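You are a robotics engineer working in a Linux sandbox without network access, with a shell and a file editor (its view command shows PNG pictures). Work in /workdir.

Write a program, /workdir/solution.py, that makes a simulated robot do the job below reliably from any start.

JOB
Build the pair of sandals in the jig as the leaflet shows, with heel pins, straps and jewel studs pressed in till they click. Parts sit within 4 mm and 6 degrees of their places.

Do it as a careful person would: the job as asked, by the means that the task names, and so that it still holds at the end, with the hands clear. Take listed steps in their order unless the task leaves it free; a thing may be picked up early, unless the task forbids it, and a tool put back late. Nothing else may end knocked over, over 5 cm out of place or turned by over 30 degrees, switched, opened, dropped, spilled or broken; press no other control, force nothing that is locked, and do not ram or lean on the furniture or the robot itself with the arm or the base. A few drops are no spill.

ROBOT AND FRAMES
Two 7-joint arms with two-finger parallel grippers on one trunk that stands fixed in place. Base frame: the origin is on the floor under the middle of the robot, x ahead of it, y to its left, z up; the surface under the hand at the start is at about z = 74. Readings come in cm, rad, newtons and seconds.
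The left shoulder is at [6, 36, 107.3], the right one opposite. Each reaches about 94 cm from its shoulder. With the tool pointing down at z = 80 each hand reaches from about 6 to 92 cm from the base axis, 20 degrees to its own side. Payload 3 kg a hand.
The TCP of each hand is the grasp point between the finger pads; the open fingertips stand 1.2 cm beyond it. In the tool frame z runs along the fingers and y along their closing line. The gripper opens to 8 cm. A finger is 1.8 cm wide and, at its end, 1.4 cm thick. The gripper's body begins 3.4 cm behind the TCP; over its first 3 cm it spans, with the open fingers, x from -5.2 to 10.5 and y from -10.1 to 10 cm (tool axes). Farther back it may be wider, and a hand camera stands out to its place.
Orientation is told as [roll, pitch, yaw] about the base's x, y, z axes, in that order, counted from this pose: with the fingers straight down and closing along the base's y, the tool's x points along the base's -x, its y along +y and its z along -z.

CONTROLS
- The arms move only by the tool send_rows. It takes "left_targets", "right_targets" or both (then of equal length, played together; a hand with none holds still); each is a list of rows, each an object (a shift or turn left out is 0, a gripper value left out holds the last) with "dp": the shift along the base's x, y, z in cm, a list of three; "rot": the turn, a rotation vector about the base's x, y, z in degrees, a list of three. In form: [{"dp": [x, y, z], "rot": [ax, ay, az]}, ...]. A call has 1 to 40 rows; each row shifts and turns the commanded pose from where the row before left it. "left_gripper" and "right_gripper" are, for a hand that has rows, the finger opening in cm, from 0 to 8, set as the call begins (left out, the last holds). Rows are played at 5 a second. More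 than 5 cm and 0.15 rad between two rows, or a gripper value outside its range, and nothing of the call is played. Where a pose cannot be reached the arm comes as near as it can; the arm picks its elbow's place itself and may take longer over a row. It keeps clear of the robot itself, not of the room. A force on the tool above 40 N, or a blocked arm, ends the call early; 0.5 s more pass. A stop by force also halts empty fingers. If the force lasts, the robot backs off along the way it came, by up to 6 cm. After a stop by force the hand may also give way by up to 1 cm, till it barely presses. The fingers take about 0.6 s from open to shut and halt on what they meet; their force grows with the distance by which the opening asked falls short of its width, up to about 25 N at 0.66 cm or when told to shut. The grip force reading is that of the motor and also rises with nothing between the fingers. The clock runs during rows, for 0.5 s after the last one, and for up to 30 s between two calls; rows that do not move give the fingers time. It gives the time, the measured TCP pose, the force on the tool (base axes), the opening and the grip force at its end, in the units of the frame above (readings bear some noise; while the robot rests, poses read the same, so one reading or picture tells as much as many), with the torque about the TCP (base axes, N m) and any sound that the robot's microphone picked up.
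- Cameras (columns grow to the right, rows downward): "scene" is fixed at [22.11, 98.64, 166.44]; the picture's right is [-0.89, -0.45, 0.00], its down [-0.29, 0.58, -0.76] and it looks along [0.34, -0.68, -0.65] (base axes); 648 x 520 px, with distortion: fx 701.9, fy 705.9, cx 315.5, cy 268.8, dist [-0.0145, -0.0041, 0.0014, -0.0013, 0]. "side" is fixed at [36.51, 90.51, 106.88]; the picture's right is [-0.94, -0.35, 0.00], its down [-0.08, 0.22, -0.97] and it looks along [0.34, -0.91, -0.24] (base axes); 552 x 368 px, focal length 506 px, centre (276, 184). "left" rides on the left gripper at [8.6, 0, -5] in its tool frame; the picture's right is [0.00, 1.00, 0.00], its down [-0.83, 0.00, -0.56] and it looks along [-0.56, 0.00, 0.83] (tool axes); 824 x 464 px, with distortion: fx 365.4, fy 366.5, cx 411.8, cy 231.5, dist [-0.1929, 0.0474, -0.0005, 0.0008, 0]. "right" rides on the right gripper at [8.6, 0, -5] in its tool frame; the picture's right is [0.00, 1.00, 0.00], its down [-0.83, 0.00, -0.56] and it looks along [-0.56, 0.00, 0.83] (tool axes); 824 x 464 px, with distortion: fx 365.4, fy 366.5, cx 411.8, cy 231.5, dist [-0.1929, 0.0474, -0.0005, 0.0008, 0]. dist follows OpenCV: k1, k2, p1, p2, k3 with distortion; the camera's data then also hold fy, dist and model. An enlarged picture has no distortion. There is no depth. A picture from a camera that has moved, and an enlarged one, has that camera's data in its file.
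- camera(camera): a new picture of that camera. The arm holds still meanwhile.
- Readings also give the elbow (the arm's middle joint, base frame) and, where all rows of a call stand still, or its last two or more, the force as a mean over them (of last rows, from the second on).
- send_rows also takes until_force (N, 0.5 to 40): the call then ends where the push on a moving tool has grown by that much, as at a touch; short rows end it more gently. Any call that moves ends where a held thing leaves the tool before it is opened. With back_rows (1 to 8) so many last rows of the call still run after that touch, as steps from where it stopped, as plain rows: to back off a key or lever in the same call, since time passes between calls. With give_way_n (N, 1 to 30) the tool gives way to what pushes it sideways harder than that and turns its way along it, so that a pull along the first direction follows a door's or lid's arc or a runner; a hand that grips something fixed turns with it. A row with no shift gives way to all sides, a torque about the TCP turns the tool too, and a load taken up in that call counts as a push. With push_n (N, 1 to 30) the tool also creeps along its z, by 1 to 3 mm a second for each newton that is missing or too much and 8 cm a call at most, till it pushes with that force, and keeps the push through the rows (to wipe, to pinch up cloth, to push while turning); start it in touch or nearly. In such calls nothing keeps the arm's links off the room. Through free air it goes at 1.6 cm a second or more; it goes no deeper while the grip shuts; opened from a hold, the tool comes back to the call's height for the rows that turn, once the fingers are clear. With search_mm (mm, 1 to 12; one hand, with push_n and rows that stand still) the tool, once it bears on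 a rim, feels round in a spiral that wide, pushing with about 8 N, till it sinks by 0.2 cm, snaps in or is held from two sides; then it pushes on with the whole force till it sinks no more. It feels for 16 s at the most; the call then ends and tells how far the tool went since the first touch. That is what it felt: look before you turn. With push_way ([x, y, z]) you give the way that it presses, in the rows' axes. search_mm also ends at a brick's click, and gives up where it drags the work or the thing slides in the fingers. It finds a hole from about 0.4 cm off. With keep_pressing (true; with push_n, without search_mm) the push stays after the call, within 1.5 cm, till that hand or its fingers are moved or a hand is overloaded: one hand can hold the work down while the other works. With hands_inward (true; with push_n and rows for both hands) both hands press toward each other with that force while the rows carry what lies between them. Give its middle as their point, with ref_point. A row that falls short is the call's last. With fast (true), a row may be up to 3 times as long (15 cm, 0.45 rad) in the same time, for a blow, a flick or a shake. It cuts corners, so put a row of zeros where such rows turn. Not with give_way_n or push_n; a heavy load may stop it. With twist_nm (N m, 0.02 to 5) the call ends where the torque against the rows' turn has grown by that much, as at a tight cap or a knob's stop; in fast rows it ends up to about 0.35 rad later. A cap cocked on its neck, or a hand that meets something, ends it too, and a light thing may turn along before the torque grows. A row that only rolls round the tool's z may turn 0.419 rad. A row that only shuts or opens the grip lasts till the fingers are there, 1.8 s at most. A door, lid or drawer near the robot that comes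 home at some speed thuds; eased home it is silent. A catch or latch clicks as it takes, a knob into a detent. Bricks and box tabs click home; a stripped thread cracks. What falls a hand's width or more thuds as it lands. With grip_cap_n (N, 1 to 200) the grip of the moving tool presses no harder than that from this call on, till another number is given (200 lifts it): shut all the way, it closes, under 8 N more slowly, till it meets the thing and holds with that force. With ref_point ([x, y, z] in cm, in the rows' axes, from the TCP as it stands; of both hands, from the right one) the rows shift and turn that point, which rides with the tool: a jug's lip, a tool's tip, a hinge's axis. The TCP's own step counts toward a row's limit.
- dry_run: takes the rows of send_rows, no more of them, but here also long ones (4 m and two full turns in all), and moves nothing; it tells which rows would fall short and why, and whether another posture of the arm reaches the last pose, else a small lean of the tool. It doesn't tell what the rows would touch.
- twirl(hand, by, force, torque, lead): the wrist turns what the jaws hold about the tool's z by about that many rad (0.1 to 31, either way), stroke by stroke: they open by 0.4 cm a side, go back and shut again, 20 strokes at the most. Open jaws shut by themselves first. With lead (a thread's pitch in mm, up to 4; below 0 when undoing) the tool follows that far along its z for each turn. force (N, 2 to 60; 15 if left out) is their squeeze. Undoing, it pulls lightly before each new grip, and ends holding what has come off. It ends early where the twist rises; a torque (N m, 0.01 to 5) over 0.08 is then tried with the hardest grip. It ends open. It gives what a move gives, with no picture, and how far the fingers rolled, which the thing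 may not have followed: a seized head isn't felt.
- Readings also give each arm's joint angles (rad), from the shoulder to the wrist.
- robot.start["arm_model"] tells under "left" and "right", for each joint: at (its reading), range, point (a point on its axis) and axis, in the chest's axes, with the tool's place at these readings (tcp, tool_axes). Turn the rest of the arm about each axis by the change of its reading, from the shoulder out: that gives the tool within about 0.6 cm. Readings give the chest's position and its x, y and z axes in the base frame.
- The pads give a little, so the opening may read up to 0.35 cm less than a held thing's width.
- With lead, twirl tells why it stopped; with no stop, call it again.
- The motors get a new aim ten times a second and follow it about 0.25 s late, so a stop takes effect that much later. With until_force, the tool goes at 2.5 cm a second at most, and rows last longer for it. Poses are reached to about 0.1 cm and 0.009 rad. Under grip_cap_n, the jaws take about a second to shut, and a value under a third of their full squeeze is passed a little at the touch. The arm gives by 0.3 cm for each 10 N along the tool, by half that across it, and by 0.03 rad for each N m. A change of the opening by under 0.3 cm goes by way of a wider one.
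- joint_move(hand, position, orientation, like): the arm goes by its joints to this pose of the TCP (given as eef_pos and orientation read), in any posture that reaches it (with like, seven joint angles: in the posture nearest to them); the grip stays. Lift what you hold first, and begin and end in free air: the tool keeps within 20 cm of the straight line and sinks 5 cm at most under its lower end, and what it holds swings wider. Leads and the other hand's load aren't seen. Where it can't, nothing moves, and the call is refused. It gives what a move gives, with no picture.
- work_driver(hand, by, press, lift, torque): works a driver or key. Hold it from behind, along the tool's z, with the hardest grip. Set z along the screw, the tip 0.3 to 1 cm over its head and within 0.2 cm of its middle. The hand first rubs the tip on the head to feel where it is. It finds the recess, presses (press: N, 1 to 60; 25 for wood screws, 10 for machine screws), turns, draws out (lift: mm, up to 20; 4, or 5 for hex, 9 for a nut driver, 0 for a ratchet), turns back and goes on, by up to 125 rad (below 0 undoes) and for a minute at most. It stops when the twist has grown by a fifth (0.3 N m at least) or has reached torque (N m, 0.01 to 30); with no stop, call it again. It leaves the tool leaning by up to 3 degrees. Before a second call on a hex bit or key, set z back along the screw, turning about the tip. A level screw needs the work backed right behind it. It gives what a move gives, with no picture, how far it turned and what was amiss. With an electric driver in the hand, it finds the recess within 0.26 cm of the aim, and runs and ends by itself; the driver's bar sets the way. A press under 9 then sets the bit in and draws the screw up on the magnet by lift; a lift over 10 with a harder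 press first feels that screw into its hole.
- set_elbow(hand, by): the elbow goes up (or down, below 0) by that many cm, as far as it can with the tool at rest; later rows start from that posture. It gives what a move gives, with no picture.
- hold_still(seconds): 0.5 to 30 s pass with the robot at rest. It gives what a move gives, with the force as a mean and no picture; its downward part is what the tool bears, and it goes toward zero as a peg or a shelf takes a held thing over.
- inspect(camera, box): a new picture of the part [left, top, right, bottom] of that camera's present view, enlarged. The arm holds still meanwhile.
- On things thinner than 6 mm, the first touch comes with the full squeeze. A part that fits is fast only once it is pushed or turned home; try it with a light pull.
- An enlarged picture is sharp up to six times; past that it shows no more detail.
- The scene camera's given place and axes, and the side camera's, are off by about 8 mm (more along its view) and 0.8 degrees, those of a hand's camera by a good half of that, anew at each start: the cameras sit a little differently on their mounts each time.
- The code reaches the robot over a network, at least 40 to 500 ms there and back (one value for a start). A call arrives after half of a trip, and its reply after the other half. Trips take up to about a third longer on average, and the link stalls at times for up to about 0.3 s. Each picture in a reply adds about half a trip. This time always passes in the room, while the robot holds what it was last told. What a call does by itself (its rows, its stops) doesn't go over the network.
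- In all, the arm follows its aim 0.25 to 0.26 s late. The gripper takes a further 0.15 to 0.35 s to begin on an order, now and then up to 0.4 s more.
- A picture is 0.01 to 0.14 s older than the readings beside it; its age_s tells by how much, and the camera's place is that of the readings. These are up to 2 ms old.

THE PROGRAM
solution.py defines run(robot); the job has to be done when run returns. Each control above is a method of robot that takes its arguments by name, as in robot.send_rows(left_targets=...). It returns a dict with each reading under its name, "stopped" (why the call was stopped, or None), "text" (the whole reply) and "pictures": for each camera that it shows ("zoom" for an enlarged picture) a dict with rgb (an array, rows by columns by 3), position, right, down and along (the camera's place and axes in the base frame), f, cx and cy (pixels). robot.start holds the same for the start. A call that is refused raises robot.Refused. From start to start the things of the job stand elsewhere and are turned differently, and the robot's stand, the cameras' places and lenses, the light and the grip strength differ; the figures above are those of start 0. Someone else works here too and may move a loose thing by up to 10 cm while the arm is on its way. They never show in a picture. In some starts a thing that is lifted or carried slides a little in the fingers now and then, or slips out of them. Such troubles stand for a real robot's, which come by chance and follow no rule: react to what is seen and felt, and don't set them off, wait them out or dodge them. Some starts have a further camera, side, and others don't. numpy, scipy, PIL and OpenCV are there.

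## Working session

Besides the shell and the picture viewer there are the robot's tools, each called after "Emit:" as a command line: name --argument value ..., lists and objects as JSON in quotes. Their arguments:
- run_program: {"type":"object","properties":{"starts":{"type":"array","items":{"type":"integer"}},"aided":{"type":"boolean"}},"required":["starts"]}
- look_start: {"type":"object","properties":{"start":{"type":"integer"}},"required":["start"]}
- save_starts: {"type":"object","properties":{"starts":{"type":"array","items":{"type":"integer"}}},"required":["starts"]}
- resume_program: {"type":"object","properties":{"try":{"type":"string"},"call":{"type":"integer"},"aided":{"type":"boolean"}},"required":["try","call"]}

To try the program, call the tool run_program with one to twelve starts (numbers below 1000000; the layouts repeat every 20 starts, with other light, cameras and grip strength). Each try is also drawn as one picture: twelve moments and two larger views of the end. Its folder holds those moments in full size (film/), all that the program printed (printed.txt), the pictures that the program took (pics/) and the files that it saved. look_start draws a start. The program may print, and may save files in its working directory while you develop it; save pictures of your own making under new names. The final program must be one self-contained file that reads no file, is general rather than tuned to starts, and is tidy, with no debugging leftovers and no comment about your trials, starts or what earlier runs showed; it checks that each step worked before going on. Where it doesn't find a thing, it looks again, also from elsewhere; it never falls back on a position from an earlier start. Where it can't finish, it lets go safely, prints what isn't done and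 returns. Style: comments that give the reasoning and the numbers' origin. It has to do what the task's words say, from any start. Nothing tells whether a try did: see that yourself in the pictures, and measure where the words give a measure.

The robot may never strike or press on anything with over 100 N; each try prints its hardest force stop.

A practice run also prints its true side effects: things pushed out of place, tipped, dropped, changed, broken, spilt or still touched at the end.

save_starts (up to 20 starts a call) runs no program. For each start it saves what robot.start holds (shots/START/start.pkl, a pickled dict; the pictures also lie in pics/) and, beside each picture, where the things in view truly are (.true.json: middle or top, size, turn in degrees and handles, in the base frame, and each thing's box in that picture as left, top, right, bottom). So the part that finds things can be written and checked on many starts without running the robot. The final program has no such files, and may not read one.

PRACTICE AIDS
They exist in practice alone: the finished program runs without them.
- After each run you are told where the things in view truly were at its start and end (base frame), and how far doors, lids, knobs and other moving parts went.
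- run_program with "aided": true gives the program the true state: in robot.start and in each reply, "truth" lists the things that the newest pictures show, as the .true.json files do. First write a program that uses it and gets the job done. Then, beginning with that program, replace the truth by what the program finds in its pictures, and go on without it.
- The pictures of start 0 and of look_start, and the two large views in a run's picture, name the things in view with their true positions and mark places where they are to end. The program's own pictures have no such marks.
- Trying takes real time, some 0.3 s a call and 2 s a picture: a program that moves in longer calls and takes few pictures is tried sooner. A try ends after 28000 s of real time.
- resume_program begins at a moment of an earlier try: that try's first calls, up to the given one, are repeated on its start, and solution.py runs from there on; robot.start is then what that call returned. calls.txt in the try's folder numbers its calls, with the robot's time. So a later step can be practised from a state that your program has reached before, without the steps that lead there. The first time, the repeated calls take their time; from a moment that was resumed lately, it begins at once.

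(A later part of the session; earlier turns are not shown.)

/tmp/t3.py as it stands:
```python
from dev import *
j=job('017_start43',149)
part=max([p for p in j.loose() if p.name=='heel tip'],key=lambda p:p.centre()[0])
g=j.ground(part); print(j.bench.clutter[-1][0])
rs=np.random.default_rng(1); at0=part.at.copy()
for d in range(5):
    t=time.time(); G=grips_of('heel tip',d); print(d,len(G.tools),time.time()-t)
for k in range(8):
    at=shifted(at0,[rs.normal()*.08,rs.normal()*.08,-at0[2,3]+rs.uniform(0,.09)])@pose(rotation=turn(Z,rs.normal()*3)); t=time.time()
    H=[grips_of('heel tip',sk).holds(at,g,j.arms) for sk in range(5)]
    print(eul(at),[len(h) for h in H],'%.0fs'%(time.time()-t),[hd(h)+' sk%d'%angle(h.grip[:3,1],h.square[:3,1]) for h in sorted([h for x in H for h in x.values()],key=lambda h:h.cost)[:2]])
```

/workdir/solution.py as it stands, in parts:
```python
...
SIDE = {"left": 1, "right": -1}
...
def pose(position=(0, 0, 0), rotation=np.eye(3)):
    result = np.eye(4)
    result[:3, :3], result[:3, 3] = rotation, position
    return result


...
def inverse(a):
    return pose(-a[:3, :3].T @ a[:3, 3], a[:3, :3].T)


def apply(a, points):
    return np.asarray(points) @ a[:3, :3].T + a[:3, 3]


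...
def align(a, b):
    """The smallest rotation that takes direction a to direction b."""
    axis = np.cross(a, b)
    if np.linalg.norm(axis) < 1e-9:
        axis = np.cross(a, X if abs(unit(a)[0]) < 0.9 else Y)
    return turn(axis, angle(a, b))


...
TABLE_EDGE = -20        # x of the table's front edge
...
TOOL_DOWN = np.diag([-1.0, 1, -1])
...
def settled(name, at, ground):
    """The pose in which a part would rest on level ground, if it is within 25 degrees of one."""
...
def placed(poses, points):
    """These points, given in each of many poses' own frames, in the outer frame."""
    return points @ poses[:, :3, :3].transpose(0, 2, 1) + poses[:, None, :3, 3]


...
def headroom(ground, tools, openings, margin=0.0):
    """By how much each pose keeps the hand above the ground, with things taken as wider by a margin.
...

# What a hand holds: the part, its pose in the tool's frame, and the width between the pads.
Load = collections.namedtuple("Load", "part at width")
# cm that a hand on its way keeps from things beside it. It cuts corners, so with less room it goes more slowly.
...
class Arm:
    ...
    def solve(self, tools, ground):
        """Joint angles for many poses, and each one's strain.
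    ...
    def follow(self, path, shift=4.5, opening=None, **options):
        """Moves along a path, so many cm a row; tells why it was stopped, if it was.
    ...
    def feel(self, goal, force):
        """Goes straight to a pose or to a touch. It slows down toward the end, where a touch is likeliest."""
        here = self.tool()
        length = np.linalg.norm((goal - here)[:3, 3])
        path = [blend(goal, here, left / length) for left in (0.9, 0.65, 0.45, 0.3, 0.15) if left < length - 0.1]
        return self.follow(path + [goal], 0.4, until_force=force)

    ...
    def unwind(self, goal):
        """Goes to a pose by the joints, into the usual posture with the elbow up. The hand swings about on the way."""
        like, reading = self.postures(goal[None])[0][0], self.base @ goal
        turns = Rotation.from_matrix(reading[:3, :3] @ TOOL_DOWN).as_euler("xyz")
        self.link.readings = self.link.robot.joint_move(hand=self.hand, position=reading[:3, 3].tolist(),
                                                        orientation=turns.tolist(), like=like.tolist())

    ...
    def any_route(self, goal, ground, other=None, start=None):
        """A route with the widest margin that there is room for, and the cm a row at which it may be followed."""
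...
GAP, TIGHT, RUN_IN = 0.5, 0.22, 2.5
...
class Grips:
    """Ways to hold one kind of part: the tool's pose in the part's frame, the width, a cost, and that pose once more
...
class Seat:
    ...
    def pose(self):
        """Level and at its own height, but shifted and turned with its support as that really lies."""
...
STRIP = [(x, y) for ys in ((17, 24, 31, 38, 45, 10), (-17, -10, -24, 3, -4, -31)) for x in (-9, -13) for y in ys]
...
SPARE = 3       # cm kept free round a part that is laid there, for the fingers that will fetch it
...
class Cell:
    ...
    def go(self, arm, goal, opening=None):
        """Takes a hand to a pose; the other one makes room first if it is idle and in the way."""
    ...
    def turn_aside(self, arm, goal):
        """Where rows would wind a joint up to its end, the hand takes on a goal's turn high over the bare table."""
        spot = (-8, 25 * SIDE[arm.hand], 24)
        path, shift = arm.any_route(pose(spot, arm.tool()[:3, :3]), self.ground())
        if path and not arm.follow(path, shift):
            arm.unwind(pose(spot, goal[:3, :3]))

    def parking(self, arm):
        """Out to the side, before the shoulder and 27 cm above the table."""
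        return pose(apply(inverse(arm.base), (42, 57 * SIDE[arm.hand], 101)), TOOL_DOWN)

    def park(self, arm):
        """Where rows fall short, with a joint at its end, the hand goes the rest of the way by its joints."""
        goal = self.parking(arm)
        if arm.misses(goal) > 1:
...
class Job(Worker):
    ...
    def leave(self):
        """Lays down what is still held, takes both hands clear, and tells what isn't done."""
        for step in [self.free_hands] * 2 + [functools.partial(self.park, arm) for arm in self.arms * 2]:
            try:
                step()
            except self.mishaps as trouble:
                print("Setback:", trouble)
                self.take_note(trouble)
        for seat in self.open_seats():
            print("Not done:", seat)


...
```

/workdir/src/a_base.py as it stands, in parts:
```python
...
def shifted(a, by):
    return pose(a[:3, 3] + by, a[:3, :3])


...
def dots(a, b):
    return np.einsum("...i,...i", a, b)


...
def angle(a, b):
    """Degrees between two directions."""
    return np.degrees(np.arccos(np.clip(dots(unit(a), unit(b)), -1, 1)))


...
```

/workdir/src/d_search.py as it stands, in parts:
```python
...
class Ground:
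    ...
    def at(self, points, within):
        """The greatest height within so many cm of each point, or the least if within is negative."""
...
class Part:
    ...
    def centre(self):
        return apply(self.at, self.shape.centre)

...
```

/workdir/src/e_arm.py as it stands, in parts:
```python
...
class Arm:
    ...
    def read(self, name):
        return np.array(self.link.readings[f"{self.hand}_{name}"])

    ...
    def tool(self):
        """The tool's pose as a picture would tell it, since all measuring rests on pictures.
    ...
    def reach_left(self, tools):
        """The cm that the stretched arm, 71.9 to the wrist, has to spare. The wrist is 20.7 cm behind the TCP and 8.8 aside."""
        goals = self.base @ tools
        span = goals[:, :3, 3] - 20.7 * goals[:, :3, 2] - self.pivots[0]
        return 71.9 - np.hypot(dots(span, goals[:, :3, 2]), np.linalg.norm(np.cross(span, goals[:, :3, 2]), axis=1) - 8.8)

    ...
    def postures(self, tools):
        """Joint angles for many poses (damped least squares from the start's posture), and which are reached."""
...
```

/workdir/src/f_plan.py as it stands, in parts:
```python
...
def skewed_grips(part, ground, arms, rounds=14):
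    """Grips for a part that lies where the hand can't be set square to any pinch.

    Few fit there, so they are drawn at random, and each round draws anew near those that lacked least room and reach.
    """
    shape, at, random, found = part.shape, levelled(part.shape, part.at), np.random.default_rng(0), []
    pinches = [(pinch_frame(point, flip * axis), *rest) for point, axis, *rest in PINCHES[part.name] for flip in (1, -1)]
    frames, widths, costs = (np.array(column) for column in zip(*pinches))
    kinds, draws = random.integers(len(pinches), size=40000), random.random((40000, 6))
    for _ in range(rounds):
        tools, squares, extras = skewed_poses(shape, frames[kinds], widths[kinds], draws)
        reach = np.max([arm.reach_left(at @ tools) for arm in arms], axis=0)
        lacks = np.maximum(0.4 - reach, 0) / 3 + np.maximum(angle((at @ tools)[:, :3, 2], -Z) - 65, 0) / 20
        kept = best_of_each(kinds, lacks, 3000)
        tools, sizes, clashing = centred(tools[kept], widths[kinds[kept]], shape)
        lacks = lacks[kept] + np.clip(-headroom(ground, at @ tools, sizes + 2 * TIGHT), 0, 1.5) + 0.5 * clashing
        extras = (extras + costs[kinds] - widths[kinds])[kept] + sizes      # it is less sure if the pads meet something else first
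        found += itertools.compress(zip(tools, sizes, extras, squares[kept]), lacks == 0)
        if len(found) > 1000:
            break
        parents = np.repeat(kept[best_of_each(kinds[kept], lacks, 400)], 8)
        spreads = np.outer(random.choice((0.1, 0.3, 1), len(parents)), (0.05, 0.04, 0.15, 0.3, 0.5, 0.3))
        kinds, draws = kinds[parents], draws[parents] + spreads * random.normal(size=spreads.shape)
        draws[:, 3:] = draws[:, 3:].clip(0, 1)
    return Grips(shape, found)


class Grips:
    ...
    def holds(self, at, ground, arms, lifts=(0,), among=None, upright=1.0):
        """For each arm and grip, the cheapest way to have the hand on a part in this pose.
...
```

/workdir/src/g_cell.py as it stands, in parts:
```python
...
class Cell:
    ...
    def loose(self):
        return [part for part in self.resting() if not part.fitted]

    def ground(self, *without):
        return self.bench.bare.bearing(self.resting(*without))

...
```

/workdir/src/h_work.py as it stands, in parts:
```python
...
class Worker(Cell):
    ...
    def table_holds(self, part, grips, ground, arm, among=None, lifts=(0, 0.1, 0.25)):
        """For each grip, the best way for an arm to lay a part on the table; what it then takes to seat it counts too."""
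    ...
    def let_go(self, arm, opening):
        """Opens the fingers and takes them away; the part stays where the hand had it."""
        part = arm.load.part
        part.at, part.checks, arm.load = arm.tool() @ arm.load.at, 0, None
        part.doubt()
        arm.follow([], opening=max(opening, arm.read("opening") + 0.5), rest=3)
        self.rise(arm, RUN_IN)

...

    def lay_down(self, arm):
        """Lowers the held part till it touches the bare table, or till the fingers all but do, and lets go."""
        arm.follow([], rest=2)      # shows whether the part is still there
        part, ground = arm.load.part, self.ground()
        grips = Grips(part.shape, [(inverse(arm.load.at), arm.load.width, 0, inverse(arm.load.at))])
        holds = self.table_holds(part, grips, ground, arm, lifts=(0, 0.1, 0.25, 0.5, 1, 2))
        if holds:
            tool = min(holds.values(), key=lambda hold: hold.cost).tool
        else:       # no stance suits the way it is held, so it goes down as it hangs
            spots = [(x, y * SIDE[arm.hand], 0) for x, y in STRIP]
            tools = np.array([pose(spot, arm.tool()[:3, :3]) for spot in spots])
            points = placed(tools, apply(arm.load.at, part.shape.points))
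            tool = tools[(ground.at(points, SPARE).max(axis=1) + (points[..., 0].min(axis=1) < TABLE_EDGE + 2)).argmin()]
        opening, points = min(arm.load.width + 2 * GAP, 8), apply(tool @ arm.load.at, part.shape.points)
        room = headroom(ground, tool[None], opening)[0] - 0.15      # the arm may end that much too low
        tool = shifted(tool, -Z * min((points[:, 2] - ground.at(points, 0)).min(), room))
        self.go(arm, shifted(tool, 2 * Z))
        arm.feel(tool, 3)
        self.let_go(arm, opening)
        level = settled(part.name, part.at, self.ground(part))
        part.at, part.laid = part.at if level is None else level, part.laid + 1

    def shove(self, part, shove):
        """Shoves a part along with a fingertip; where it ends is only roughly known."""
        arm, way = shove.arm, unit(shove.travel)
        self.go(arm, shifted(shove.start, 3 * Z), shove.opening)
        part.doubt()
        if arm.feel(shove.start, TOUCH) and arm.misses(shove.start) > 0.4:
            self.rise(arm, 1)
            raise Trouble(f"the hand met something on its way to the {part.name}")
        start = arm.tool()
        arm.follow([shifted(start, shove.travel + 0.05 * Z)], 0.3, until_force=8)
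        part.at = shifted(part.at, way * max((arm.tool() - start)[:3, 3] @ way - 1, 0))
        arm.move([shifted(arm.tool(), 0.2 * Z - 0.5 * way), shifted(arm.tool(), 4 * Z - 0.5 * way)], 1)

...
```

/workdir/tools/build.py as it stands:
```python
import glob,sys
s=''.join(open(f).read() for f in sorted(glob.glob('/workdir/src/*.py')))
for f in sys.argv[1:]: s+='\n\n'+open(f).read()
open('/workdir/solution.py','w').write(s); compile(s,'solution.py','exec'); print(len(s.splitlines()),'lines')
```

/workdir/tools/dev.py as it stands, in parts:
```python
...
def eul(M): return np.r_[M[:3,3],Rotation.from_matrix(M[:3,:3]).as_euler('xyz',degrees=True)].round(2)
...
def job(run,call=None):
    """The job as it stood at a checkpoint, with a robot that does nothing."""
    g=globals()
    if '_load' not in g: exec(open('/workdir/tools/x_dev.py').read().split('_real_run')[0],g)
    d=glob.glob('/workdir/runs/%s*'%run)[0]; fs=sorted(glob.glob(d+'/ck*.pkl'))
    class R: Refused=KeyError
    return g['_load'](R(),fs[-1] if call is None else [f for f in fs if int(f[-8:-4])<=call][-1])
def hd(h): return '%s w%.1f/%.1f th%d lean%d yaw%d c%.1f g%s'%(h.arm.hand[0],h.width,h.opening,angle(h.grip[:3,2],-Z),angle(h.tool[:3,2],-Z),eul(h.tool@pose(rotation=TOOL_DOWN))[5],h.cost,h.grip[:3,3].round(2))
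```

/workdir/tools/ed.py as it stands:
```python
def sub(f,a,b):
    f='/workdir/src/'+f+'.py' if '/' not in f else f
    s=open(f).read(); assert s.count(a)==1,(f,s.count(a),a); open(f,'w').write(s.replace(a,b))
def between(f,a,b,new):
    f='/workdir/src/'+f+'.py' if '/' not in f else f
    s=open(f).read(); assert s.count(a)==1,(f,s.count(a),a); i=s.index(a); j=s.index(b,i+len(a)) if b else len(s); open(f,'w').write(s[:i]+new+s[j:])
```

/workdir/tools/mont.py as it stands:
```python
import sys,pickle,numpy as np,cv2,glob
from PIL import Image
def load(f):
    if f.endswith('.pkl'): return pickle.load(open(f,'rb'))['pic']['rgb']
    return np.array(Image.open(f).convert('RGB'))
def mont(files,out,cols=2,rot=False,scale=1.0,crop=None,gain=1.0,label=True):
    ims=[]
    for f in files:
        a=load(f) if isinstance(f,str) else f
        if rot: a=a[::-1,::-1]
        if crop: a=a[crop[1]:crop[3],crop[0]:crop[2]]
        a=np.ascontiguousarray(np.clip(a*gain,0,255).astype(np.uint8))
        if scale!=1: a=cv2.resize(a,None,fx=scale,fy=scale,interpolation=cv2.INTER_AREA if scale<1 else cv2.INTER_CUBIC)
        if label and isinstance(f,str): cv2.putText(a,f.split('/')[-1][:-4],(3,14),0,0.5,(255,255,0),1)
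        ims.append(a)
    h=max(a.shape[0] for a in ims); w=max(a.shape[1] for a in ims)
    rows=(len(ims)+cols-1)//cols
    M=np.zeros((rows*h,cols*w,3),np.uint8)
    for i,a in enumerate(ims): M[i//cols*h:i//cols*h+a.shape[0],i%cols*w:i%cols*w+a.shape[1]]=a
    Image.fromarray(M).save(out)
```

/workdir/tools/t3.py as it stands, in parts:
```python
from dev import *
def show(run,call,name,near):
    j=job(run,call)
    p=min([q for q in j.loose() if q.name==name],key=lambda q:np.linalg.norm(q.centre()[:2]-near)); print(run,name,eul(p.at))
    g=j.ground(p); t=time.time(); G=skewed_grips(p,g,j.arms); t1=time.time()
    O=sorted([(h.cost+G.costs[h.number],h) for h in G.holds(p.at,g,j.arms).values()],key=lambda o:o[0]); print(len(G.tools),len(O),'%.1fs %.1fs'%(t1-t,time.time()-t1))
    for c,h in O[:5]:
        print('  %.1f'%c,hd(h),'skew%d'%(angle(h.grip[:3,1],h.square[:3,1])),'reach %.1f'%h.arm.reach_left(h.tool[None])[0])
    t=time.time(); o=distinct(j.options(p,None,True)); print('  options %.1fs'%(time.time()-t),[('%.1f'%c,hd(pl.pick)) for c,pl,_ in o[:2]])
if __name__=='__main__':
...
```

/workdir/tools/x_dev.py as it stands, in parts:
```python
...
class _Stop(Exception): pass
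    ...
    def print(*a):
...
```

```bash
cd /workdir/tools; export OMP_NUM_THREADS=1 PYTHONPATH=$PYTHONPATH:/workdir/tools; diff ../src_bak7/e_arm.py ../src/e_arm.py; grep -n "postures" ../src/*.py | cut -c1-160; grep -h " dry \|didn't arrive" ../runs/027*/log.txt | sed -E 's/ +/ /g' | cut -c1-200 | awk '!s[$4 $5 $6 $7 $8 $9 $10 $11 $12 $13]++'
```

```text
214,216c214
<         tools = np.tile(np.eye(4), (len(joints), 1, 1))
<         tools[:, :3, :3], tools[:, :3, 3] = rotation @ self.end[:3, :3], rotation @ self.end[:3, 3] + shift
<         return tools, np.stack(pivots, axis=1), np.stack(axes, axis=1)
---
>         return many_poses(shift, rotation) @ self.end, np.stack(pivots, axis=1), np.stack(axes, axis=1)
242,243c240,242
<         middle = (low[6] + high[6]) / 2
<         joints[:, 6] = (joints[:, 6] - middle + np.pi) % (2 * np.pi) + middle - np.pi
---
>         # As far as the wrist is straight, joints 5 and 7 turn the hand alike; their sum tells which way round it has gone.
>         total = joints[:, 6] + joints[:, 4] * dots(axes[:, 4], axes[:, 6])
>         joints[:, 6] -= 2 * np.pi * np.round((total - (low[6] + high[6]) / 2) / (2 * np.pi))
260c259
<         The strain grows as a joint nears its limit, the arm gets straight or the hand crosses to the other side.
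---
>         The strain grows as a joint nears its limit, arm or wrist get straight or the hand crosses to the other side.
267a267
>         strain += 4 * np.maximum(0.4 - joints[:, 5], 0) ** 2
../src/e_arm.py:225:    def postures(self, tools):
../src/e_arm.py:264:            joints[reached], reached[reached.copy()] = self.postures(tools[reached])
../src/e_arm.py:340:        like, reading = self.postures(goal[None])[0][0], self.base @ goal
../src/e_arm.py:351:        joints = self.postures(np.array([here, goal]))[0]
../src/e_arm.py:366:                if self.wrist_room(self.postures(poses[::2])[0], ground).min() > 0.6 + 0.75 * margin:
 350 669 1224 dry right hand would fall short: row 5, 6, 7 (row 5: joint 1 at its end (1 is at the shoulder); short by 4.8 cm and 0.733 rad; another posture of the arm reaches the last pose)
 500 921 1500 dry right hand would fall short: row 3, 4, 5 (row 3: joint 7 at its end (1 is at the shoulder); short by 2.1 cm and 0.873 rad; another posture of the arm reaches the last pose)
 655 1153 1750 dry left hand would fall short: row 3, 4, 5 (row 3: the arm would meet the other arm; short by 1.4 cm and 0.017 rad; no clear posture reaches the last pose from here; it does with the t
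 656 1153 1751 dry left hand would fall short: row 5, 6, 7 (row 5: the arm would meet the other arm; short by 13.9 cm and 0.244 rad; no clear posture reaches the last pose from here; it does with the 
 686 1434 1964 ## Setback: the right hand didn't arrive (out of reach)
```

```bash
cd /workdir/tools; export OMP_NUM_THREADS=1 PYTHONPATH=$PYTHONPATH:/workdir/tools; python - <<'E'
from ed import *
sub('e_arm','''        # As far as the wrist is straight, joints 5 and 7 turn the hand alike; their sum tells which way round it has gone.
        total = joints[:, 6] + joints[:, 4] * dots(axes[:, 4], axes[:, 6])
        joints[:, 6] -= 2 * np.pi * np.round((total - (low[6] + high[6]) / 2) / (2 * np.pi))
''','''        # As far as the wrist is straight, joints 5 and 7 turn the hand alike. Where they make well over half a turn
        # together, the robot goes the other way round.
        middle = (low[6] + high[6]) / 2
        joints[:, 6] -= 2 * np.pi * np.round((joints[:, 6] - middle) / (2 * np.pi))
        total = joints[:, 6] - middle + joints[:, 4] * dots(axes[:, 4], axes[:, 6])
        joints[:, 6] -= 2 * np.pi * np.sign(total) * (np.abs(total) > np.pi + 0.7)
''')
sub('e_arm','''        joints = self.postures(np.array([here, goal]))[0]
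''','''        joints = self.postures(np.array([here, goal]))[0]
        if start is None:       # the readings tell which way round the wrist has gone
            joints[0, 6] += 2 * np.pi * np.round((self.read("joint angles") - joints[0])[[4, 6]].sum() / (2 * np.pi))
''')
E
python t7.py | grep False; python t6.py | grep -v "none"; python - <<'E'
from t3 import *
show('028_start137',155,'heel tip',(39,-25))
E
```

```text
[10.  49.   8.   1.1 -0.5] clash False reach 3.19 room -0.79 strain inf [0. 0. 0. 0. 0. 0. 0.] 0
[14.  43.   8.   1.1 -0.5] clash False reach 2.94 room -0.03 strain inf [ 0.17  1.32  0.14  1.    0.63  0.11 -3.89] 0
[18.  41.   8.   1.1 -0.5] clash False reach 2.68 room 0.31 strain inf [ 0.15  1.32  0.15  0.98  0.6   0.2  -3.92] 6
[22.   41.    8.    0.95 -0.5 ] clash False reach 2.41 room 0.49 strain inf [0.13 1.33 0.17 0.95 0.63 0.26 2.26] 12
[26.   39.    8.    0.95 -0.5 ] clash False reach 1.99 room 0.75 strain inf [0.12 1.34 0.16 0.91 0.59 0.35 2.25] 6
[30.  41.   8.   1.1 -0.5] clash False reach 2.07 room 0.67 strain inf [0.1  1.33 0.19 0.91 0.67 0.37 2.09] 4
[34.  45.   8.   1.1 -0.5] clash False reach 2.17 room 0.16 strain 1.6 [0.08 1.34 0.23 0.91 0.81 0.39 1.87] 1
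[38.  47.   8.   1.1 -0.5] clash False reach 1.99 room 0.13 strain 1.3 [0.06 1.35 0.24 0.88 0.86 0.45 1.75] 1
[42.  49.   4.   1.1 -0.5] clash False reach 2.27 room -0.18 strain 0.9 [0.05 1.34 0.26 0.9  0.92 0.41 1.63] 0
[46.  53.   0.   1.1 -0.5] clash False reach 2.60 room -0.41 strain 0.8 [0.04 1.34 0.3  0.92 1.07 0.37 1.42] 0
[50.  53.   0.   1.1 -0.5] clash False reach 2.23 room -0.35 strain 1.0 [0.03 1.35 0.28 0.89 1.04 0.46 1.42] 0
[54.  53.  -8.   1.1 -0.5] clash False reach 2.80 room -0.59 strain inf [0. 0. 0. 0. 0. 0. 0.] 0
[58.  53.  -8.   1.1 -0.5] clash False reach 2.48 room -0.38 strain 0.9 [0.03 1.35 0.29 0.91 1.07 0.41 1.3 ] 0
[62.  55.  -8.   1.1 -0.5] clash False reach 2.12 room 0.09 strain 1.2 [0.02 1.36 0.28 0.87 1.09 0.51 1.24] 1
[0, 0, 0, 130, 331, 318]
0 0 3 63 26 0 inf [  37.46  -27.1     2.27 -162.02  -41.98   26.79] [1.65]
0 0 7 63 1 0 inf [  34.99  -27.43    1.37 -179.22  -43.7    54.44] [3.38]
0 8 3 26 1 0 inf [  33.57  -25.22    3.26 -156.84  -49.64   49.87] [1.17]
0 8 7 26 1 0 inf [  33.57  -25.22    3.26 -156.84  -49.64   49.87] [1.17]
0 8 3 41 18 1 8.1 [ 37.12 -29.68   2.6  170.82 -50.04  41.08] [4.15]
0 8 7 41 5 0 inf [ 38.66 -30.07   2.6  170.82 -50.04  41.08] [2.76]
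20 0 3 101 23 0 inf [  36.52  -28.3     1.39 -178.35  -39.45   44.47] [2.58]
20 8 3 52 9 2 7.7 [ 37.25 -30.95   2.6  170.82 -50.04  41.08] [4.2]
40 0 3 142 15 1 7.3 [ 36.3  -29.49   1.36 179.9  -44.54  41.16] [3.76]
40 8 3 48 2 0 inf [ 38.23 -30.59   3.07 166.82 -41.01  58.48] [2.54]
280 8 3 8 1 1 6.0 [ 39.76 -27.     2.86 167.69 -49.95  48.25] [1.31]
300 8 3 11 5 2 6.9 [ 38.9  -27.48   2.86 167.69 -49.95  48.25] [2.19]
300 8 7 11 3 0 inf [ 38.9  -27.48   2.86 167.69 -49.95  48.25] [2.19]
300 8 11 11 2 0 inf [ 38.9  -27.48   2.86 167.69 -49.95  48.25] [2.19]
320 8 3 22 1 0 inf [  39.47  -26.78    4.56 -151.66   20.21 -106.89] [1.22]
320 8 3 16 6 0 inf [ 39.04 -27.89   2.52 170.82 -50.04  41.08] [2.06]
320 8 7 16 6 0 inf [ 39.04 -27.89   2.52 170.82 -50.04  41.08] [2.06]
340 0 3 14 1 0 inf [ 38.67 -26.99   2.03 174.86 -46.46  49.08] [1.47]
340 8 3 17 1 0 inf [  39.69  -26.79    4.51 -152.07   21.25 -102.22] [0.93]
340 8 3 27 11 0 inf [ 39.22 -29.5    2.98 164.46 -38.36  51.95] [1.86]
340 8 7 27 2 0 inf [ 38.88 -29.41   2.67 170.82 -50.04  41.08] [2.49]
now 67.9059983862173
028_start137 heel tip [ 38.89 -25.41  -0.01   0.03  -0.1  159.93]
447 215 5.8s 0.3s
  8.3 r w4.3/5.3 th47 lean47 yaw-140 c4.9 g[-0.02  0.46  1.6 ] skew26 reach 0.9
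  8.5 r w4.3/5.3 th49 lean49 yaw-133 c5.1 g[0.02 0.43 1.63] skew24 reach 1.1
  8.5 r w4.3/5.3 th50 lean50 yaw-131 c5.1 g[0.02 0.43 1.66] skew23 reach 1.2
  8.5 r w4.3/5.3 th49 lean49 yaw-134 c5.0 g[0.02 0.39 1.63] skew25 reach 1.2
  8.5 r w4.4/5.4 th50 lean50 yaw-134 c4.9 g[0.1  0.36 1.58] skew25 reach 1.3
  options 7.3s [('14.6', 'r w0.6/1.6 th54 lean54 yaw-153 c5.8 g[-0.89  0.51  2.38]')]
```

```bash
cd /workdir/tools; export OMP_NUM_THREADS=1 PYTHONPATH=$PYTHONPATH:/workdir/tools; python - <<'E'
from ed import *
sub('f_plan','''        extras = (extras + costs[kinds] - widths[kinds])[kept] + sizes      # it is less sure if the pads meet something else first
''','''        strays = sizes - widths[kinds[kept]]        # where the pads meet something else first, the part may be squeezed out
        extras = (extras + costs[kinds])[kept] + strays + 6 * np.maximum(strays - 0.5, 0)
''')
E
cat > t8.py <<'E'
from dev import *
for run,call in (('028_start137',155),('028_start157',161),('027_start137',156)):
  j=job(run,call)
  p=min([q for q in j.loose() if q.name=='heel tip'],key=lambda q:np.linalg.norm(q.centre()[:2]-(39,-25))); at0=p.at.copy()
  for d in ((0,0),(0.15,0),(0,0.15),(-0.1,-0.1)):
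    p.at=shifted(at0,np.r_[d,0]); g=j.ground(p); G=skewed_grips(p,g,j.arms)
    O=sorted([(h.cost+G.costs[h.number],h) for h in G.holds(p.at,g,j.arms).values()],key=lambda o:o[0])
    S=[o for o in O if o[1].width<1]
    print(run,eul(p.at),len(G.tools),(G.widths<1).sum(),len(O),len(S))
    for c,h in S[:2]: print('    %.1f'%c,hd(h),'skew%d'%(angle(h.grip[:3,1],h.square[:3,1])),'reach %.1f'%h.arm.reach_left(h.tool[None])[0],h.joints.round(2))
E
time python t8.py
```

```text
028_start137 [ 38.89 -25.41  -0.01   0.03  -0.1  159.93] 447 309 215 87
    8.5 r w0.6/1.6 th53 lean52 yaw-152 c5.5 g[-1.04  0.52  2.32] skew8 reach 0.9 [0.09 1.47 0.25 0.69 0.95 0.35 1.79]
    8.6 r w0.6/1.6 th54 lean54 yaw-153 c5.8 g[-0.89  0.51  2.38] skew3 reach 1.3 [0.1  1.46 0.28 0.73 1.01 0.21 1.72]
028_start137 [ 39.04 -25.41  -0.01   0.03  -0.1  159.93] 310 180 262 144
    9.0 r w0.6/1.6 th52 lean52 yaw-155 c6.0 g[-1.01  0.59  2.3 ] skew8 reach 0.7 [0.09 1.48 0.24 0.68 0.92 0.37 1.85]
    9.1 r w0.6/1.6 th53 lean53 yaw-153 c6.2 g[-0.94  0.52  2.38] skew5 reach 1.0 [0.1  1.47 0.26 0.71 0.96 0.28 1.78]
028_start137 [ 38.89 -25.26  -0.01   0.03  -0.1  159.93] 440 307 283 157
    8.5 r w0.6/1.6 th53 lean53 yaw-151 c5.5 g[-1.04  0.52  2.35] skew8 reach 0.9 [0.09 1.48 0.25 0.69 0.97 0.35 1.75]
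    8.6 r w0.6/1.6 th53 lean53 yaw-152 c5.7 g[-1.02  0.47  2.3 ] skew8 reach 0.8 [0.09 1.48 0.25 0.68 0.95 0.37 1.79]
028_start137 [ 38.79 -25.51  -0.01   0.03  -0.1  159.93] 521 328 218 45
    7.7 r w0.6/1.6 th46 lean46 yaw-154 c4.4 g[1.27 0.45 2.41] skew10 reach 2.4 [0.07 1.33 0.24 0.92 0.84 0.36 1.93]
    8.3 r w0.6/1.6 th52 lean52 yaw-151 c5.2 g[-1.04  0.53  2.38] skew8 reach 1.0 [0.09 1.46 0.25 0.72 0.94 0.35 1.79]
028_start157 [ 38.9  -25.4   -0.01   0.02  -0.12 159.77] 261 176 210 138
    8.4 r w0.6/1.6 th53 lean53 yaw-152 c5.3 g[-1.05  0.53  2.35] skew8 reach 0.9 [0.09 1.47 0.23 0.7  0.99 0.37 1.77]
    8.4 r w0.6/1.6 th52 lean52 yaw-152 c5.3 g[-1.03  0.55  2.34] skew9 reach 0.9 [0.09 1.46 0.22 0.7  0.99 0.37 1.77]
028_start157 [ 39.05 -25.4   -0.01   0.02  -0.12 159.77] 358 212 298 165
    7.3 r w0.6/1.6 th46 lean46 yaw-151 c4.3 g[1.31 0.39 2.37] skew9 reach 2.2 [0.09 1.34 0.22 0.91 0.85 0.36 1.9 ]
    7.4 r w0.6/1.6 th46 lean46 yaw-155 c4.4 g[1.34 0.43 2.36] skew8 reach 2.4 [0.09 1.33 0.22 0.93 0.86 0.31 1.94]
028_start157 [ 38.9  -25.25  -0.01   0.02  -0.12 159.77] 284 178 262 163
    8.6 r w0.6/1.6 th55 lean55 yaw-156 c5.8 g[-0.92  0.58  2.33] skew5 reach 1.3 [0.11 1.46 0.27 0.73 1.13 0.23 1.65]
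    8.7 r w0.6/1.6 th55 lean55 yaw-157 c5.8 g[-0.94  0.59  2.31] skew6 reach 1.3 [0.1  1.46 0.27 0.73 1.12 0.25 1.66]
028_start157 [ 38.8  -25.5   -0.01   0.02  -0.12 159.77] 448 289 165 38
    7.3 r w0.6/1.6 th46 lean46 yaw-150 c4.0 g[1.3  0.48 2.35] skew11 reach 2.3 [0.07 1.33 0.22 0.92 0.88 0.4  1.85]
    7.7 r w0.6/1.6 th45 lean45 yaw-155 c4.5 g[1.3  0.45 2.41] skew9 reach 2.5 [0.09 1.32 0.21 0.94 0.83 0.34 1.98]
027_start137 [ 38.88 -25.4   -0.     0.04  -0.12 159.92] 297 214 236 158
    8.6 r w0.6/1.6 th53 lean52 yaw-152 c5.7 g[-1.02  0.47  2.3 ] skew8 reach 0.8 [0.09 1.48 0.25 0.68 0.95 0.37 1.79]
    8.9 r w0.6/1.6 th55 lean55 yaw-154 c6.0 g[-1.    0.53  2.31] skew6 reach 1.0 [0.09 1.47 0.28 0.71 1.04 0.29 1.68]
027_start137 [ 39.03 -25.4   -0.     0.04  -0.12 159.92] 175 101 88 20
    7.5 r w0.6/1.6 th46 lean46 yaw-151 c4.3 g[1.32 0.46 2.39] skew9 reach 2.2 [0.08 1.35 0.24 0.91 0.84 0.35 1.91]
    7.5 r w0.6/1.6 th45 lean45 yaw-146 c4.4 g[1.38 0.49 2.3 ] skew12 reach 1.9 [0.07 1.35 0.23 0.88 0.8  0.42 1.88]
027_start137 [ 38.88 -25.25  -0.     0.04  -0.12 159.92] 125 9 118 9
    9.3 r w0.6/1.6 th51 lean51 yaw-150 c6.6 g[-1.02  0.38  2.31] skew7 reach 0.8 [0.1  1.48 0.23 0.69 0.88 0.34 1.84]
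    9.3 r w0.6/1.6 th54 lean54 yaw-157 c6.5 g[-1.04  0.45  2.25] skew8 reach 0.9 [0.09 1.48 0.27 0.69 1.01 0.32 1.76]
027_start137 [ 38.78 -25.5   -0.     0.04  -0.12 159.92] 461 283 213 50
    7.3 r w0.6/1.6 th46 lean46 yaw-153 c4.2 g[1.31 0.44 2.42] skew8 reach 2.5 [0.08 1.33 0.24 0.94 0.84 0.32 1.92]
    8.5 r w0.6/1.6 th54 lean54 yaw-156 c5.6 g[-0.89  0.52  2.37] skew4 reach 1.4 [0.1  1.46 0.29 0.75 1.03 0.2  1.72]
real	1m12.708s
user	1m7.044s
sys	0m5.620s
```

```bash
cd /workdir/tools; export OMP_NUM_THREADS=1 PYTHONPATH=$PYTHONPATH:/workdir/tools; python - <<'E'
from ed import *
sub('g_cell','''        """Where rows would wind a joint up to its end, the hand takes on a goal's turn high over the bare table."""
        spot = (-8, 25 * SIDE[arm.hand], 24)
        path, shift = arm.any_route(pose(spot, arm.tool()[:3, :3]), self.ground())
        if path and not arm.follow(path, shift):
            arm.unwind(pose(spot, goal[:3, :3]))
''','''        """Where rows would wind a joint up to its end, the hand takes on a goal's turn high over the bare table.

        The robot refuses that where a leaning hand would swing too wide; then the hand is turned upright instead.
        """
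        spot, now = (-8, 25 * SIDE[arm.hand], 24), arm.tool()[:3, :3]
        path, shift = arm.any_route(pose(spot, now), self.ground())
        if path and not arm.follow(path, shift):
            try:
                arm.unwind(pose(spot, goal[:3, :3]))
            except self.link.robot.Refused:
                arm.follow([pose(spot, align(now[:, 2], -Z) @ now)])
                arm.unwind(pose(spot, TOOL_DOWN))
''')
sub('e_arm','''# What a hand holds: the part, its pose in the tool's frame, and the width between the pads.
Load = collections.namedtuple("Load", "part at width")''','''# What a hand holds: the part, its pose in the tool's frame, the width between the pads, and the attempts to lay it down.
Load = collections.namedtuple("Load", "part at width attempts", defaults=[0])''')
between('h_work','    def lay_down(self, arm):','    def shove(self, part, shove):','''    def where_to_lay(self, arm):
        """The tool's pose, but for its height, for laying the held part on the bare table.

        If no stance suits the grip, or the hand has failed to get there, it goes down as it hangs; at the last, where it is.
        """
        load, ground = arm.load, self.ground()
        grips = Grips(load.part.shape, [(inverse(load.at), load.width, 0, inverse(load.at))])
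        holds = self.table_holds(load.part, grips, ground, arm, lifts=(0, 0.1, 0.25, 0.5, 1, 2))
        if holds and load.attempts < 2:
            return min(holds.values(), key=lambda hold: hold.cost).tool
        tools = np.array([pose((x, y * SIDE[arm.hand], 8), arm.tool()[:3, :3]) for x, y in STRIP])
        points = placed(tools, apply(load.at, load.part.shape.points))
        faults = ground.at(points, SPARE).max(axis=1) + (points[..., 0].min(axis=1) < TABLE_EDGE + 2)
        return tools[(faults + np.isinf(arm.solve(tools, ground)[1])).argmin()] if load.attempts < 4 else arm.tool()

    def lay_down(self, arm):
        """Lowers the held part till it touches the table, or till the fingers all but do, and lets go."""
        arm.follow([], rest=2)      # shows whether the part is still there
        part, ground, tool = arm.load.part, self.ground(), self.where_to_lay(arm)
        arm.load = arm.load._replace(attempts=arm.load.attempts + 1)
        opening, points = min(arm.load.width + 2 * GAP, 8), apply(tool @ arm.load.at, part.shape.points)
        room = headroom(ground, tool[None], opening)[0] - 0.15      # the arm may end that much too low
        tool = shifted(tool, -Z * min((points[:, 2] - ground.at(points, 0)).min(), room))
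        self.go(arm, shifted(tool, 2 * Z))
        arm.feel(tool, 3)
        self.let_go(arm, opening)
        level = settled(part.name, part.at, self.ground(part))
        part.at, part.laid = part.at if level is None else level, part.laid + 1

''')
sub('i_job','for step in [self.free_hands] * 2 + [','for step in [self.free_hands] * 5 + [')
E
grep -n "def between" -A8 ed.py; grep -n "def shove(self" -B4 -A3 ../src/h_work.py; cd ..; python tools/build.py tools/x_dev.py; python -m pyflakes solution.py | head
```

```text
4:def between(f,a,b,new):
5-    f='/workdir/src/'+f+'.py' if '/' not in f else f
6-    s=open(f).read(); assert s.count(a)==1,(f,s.count(a),a); i=s.index(a); j=s.index(b,i+len(a)) if b else len(s); open(f,'w').write(s[:i]+new+s[j:])
150-        self.let_go(arm, opening)
151-        level = settled(part.name, part.at, self.ground(part))
152-        part.at, part.laid = part.at if level is None else level, part.laid + 1
153-
154:    def shove(self, part, shove):
155-        """Shoves a part along with a fingertip; where it ends is only roughly known."""
156-        arm, way = shove.arm, unit(shove.travel)
157-        self.go(arm, shifted(shove.start, 3 * Z), shove.opening)
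2907 lines
python3.13: No module named pyflakes
```

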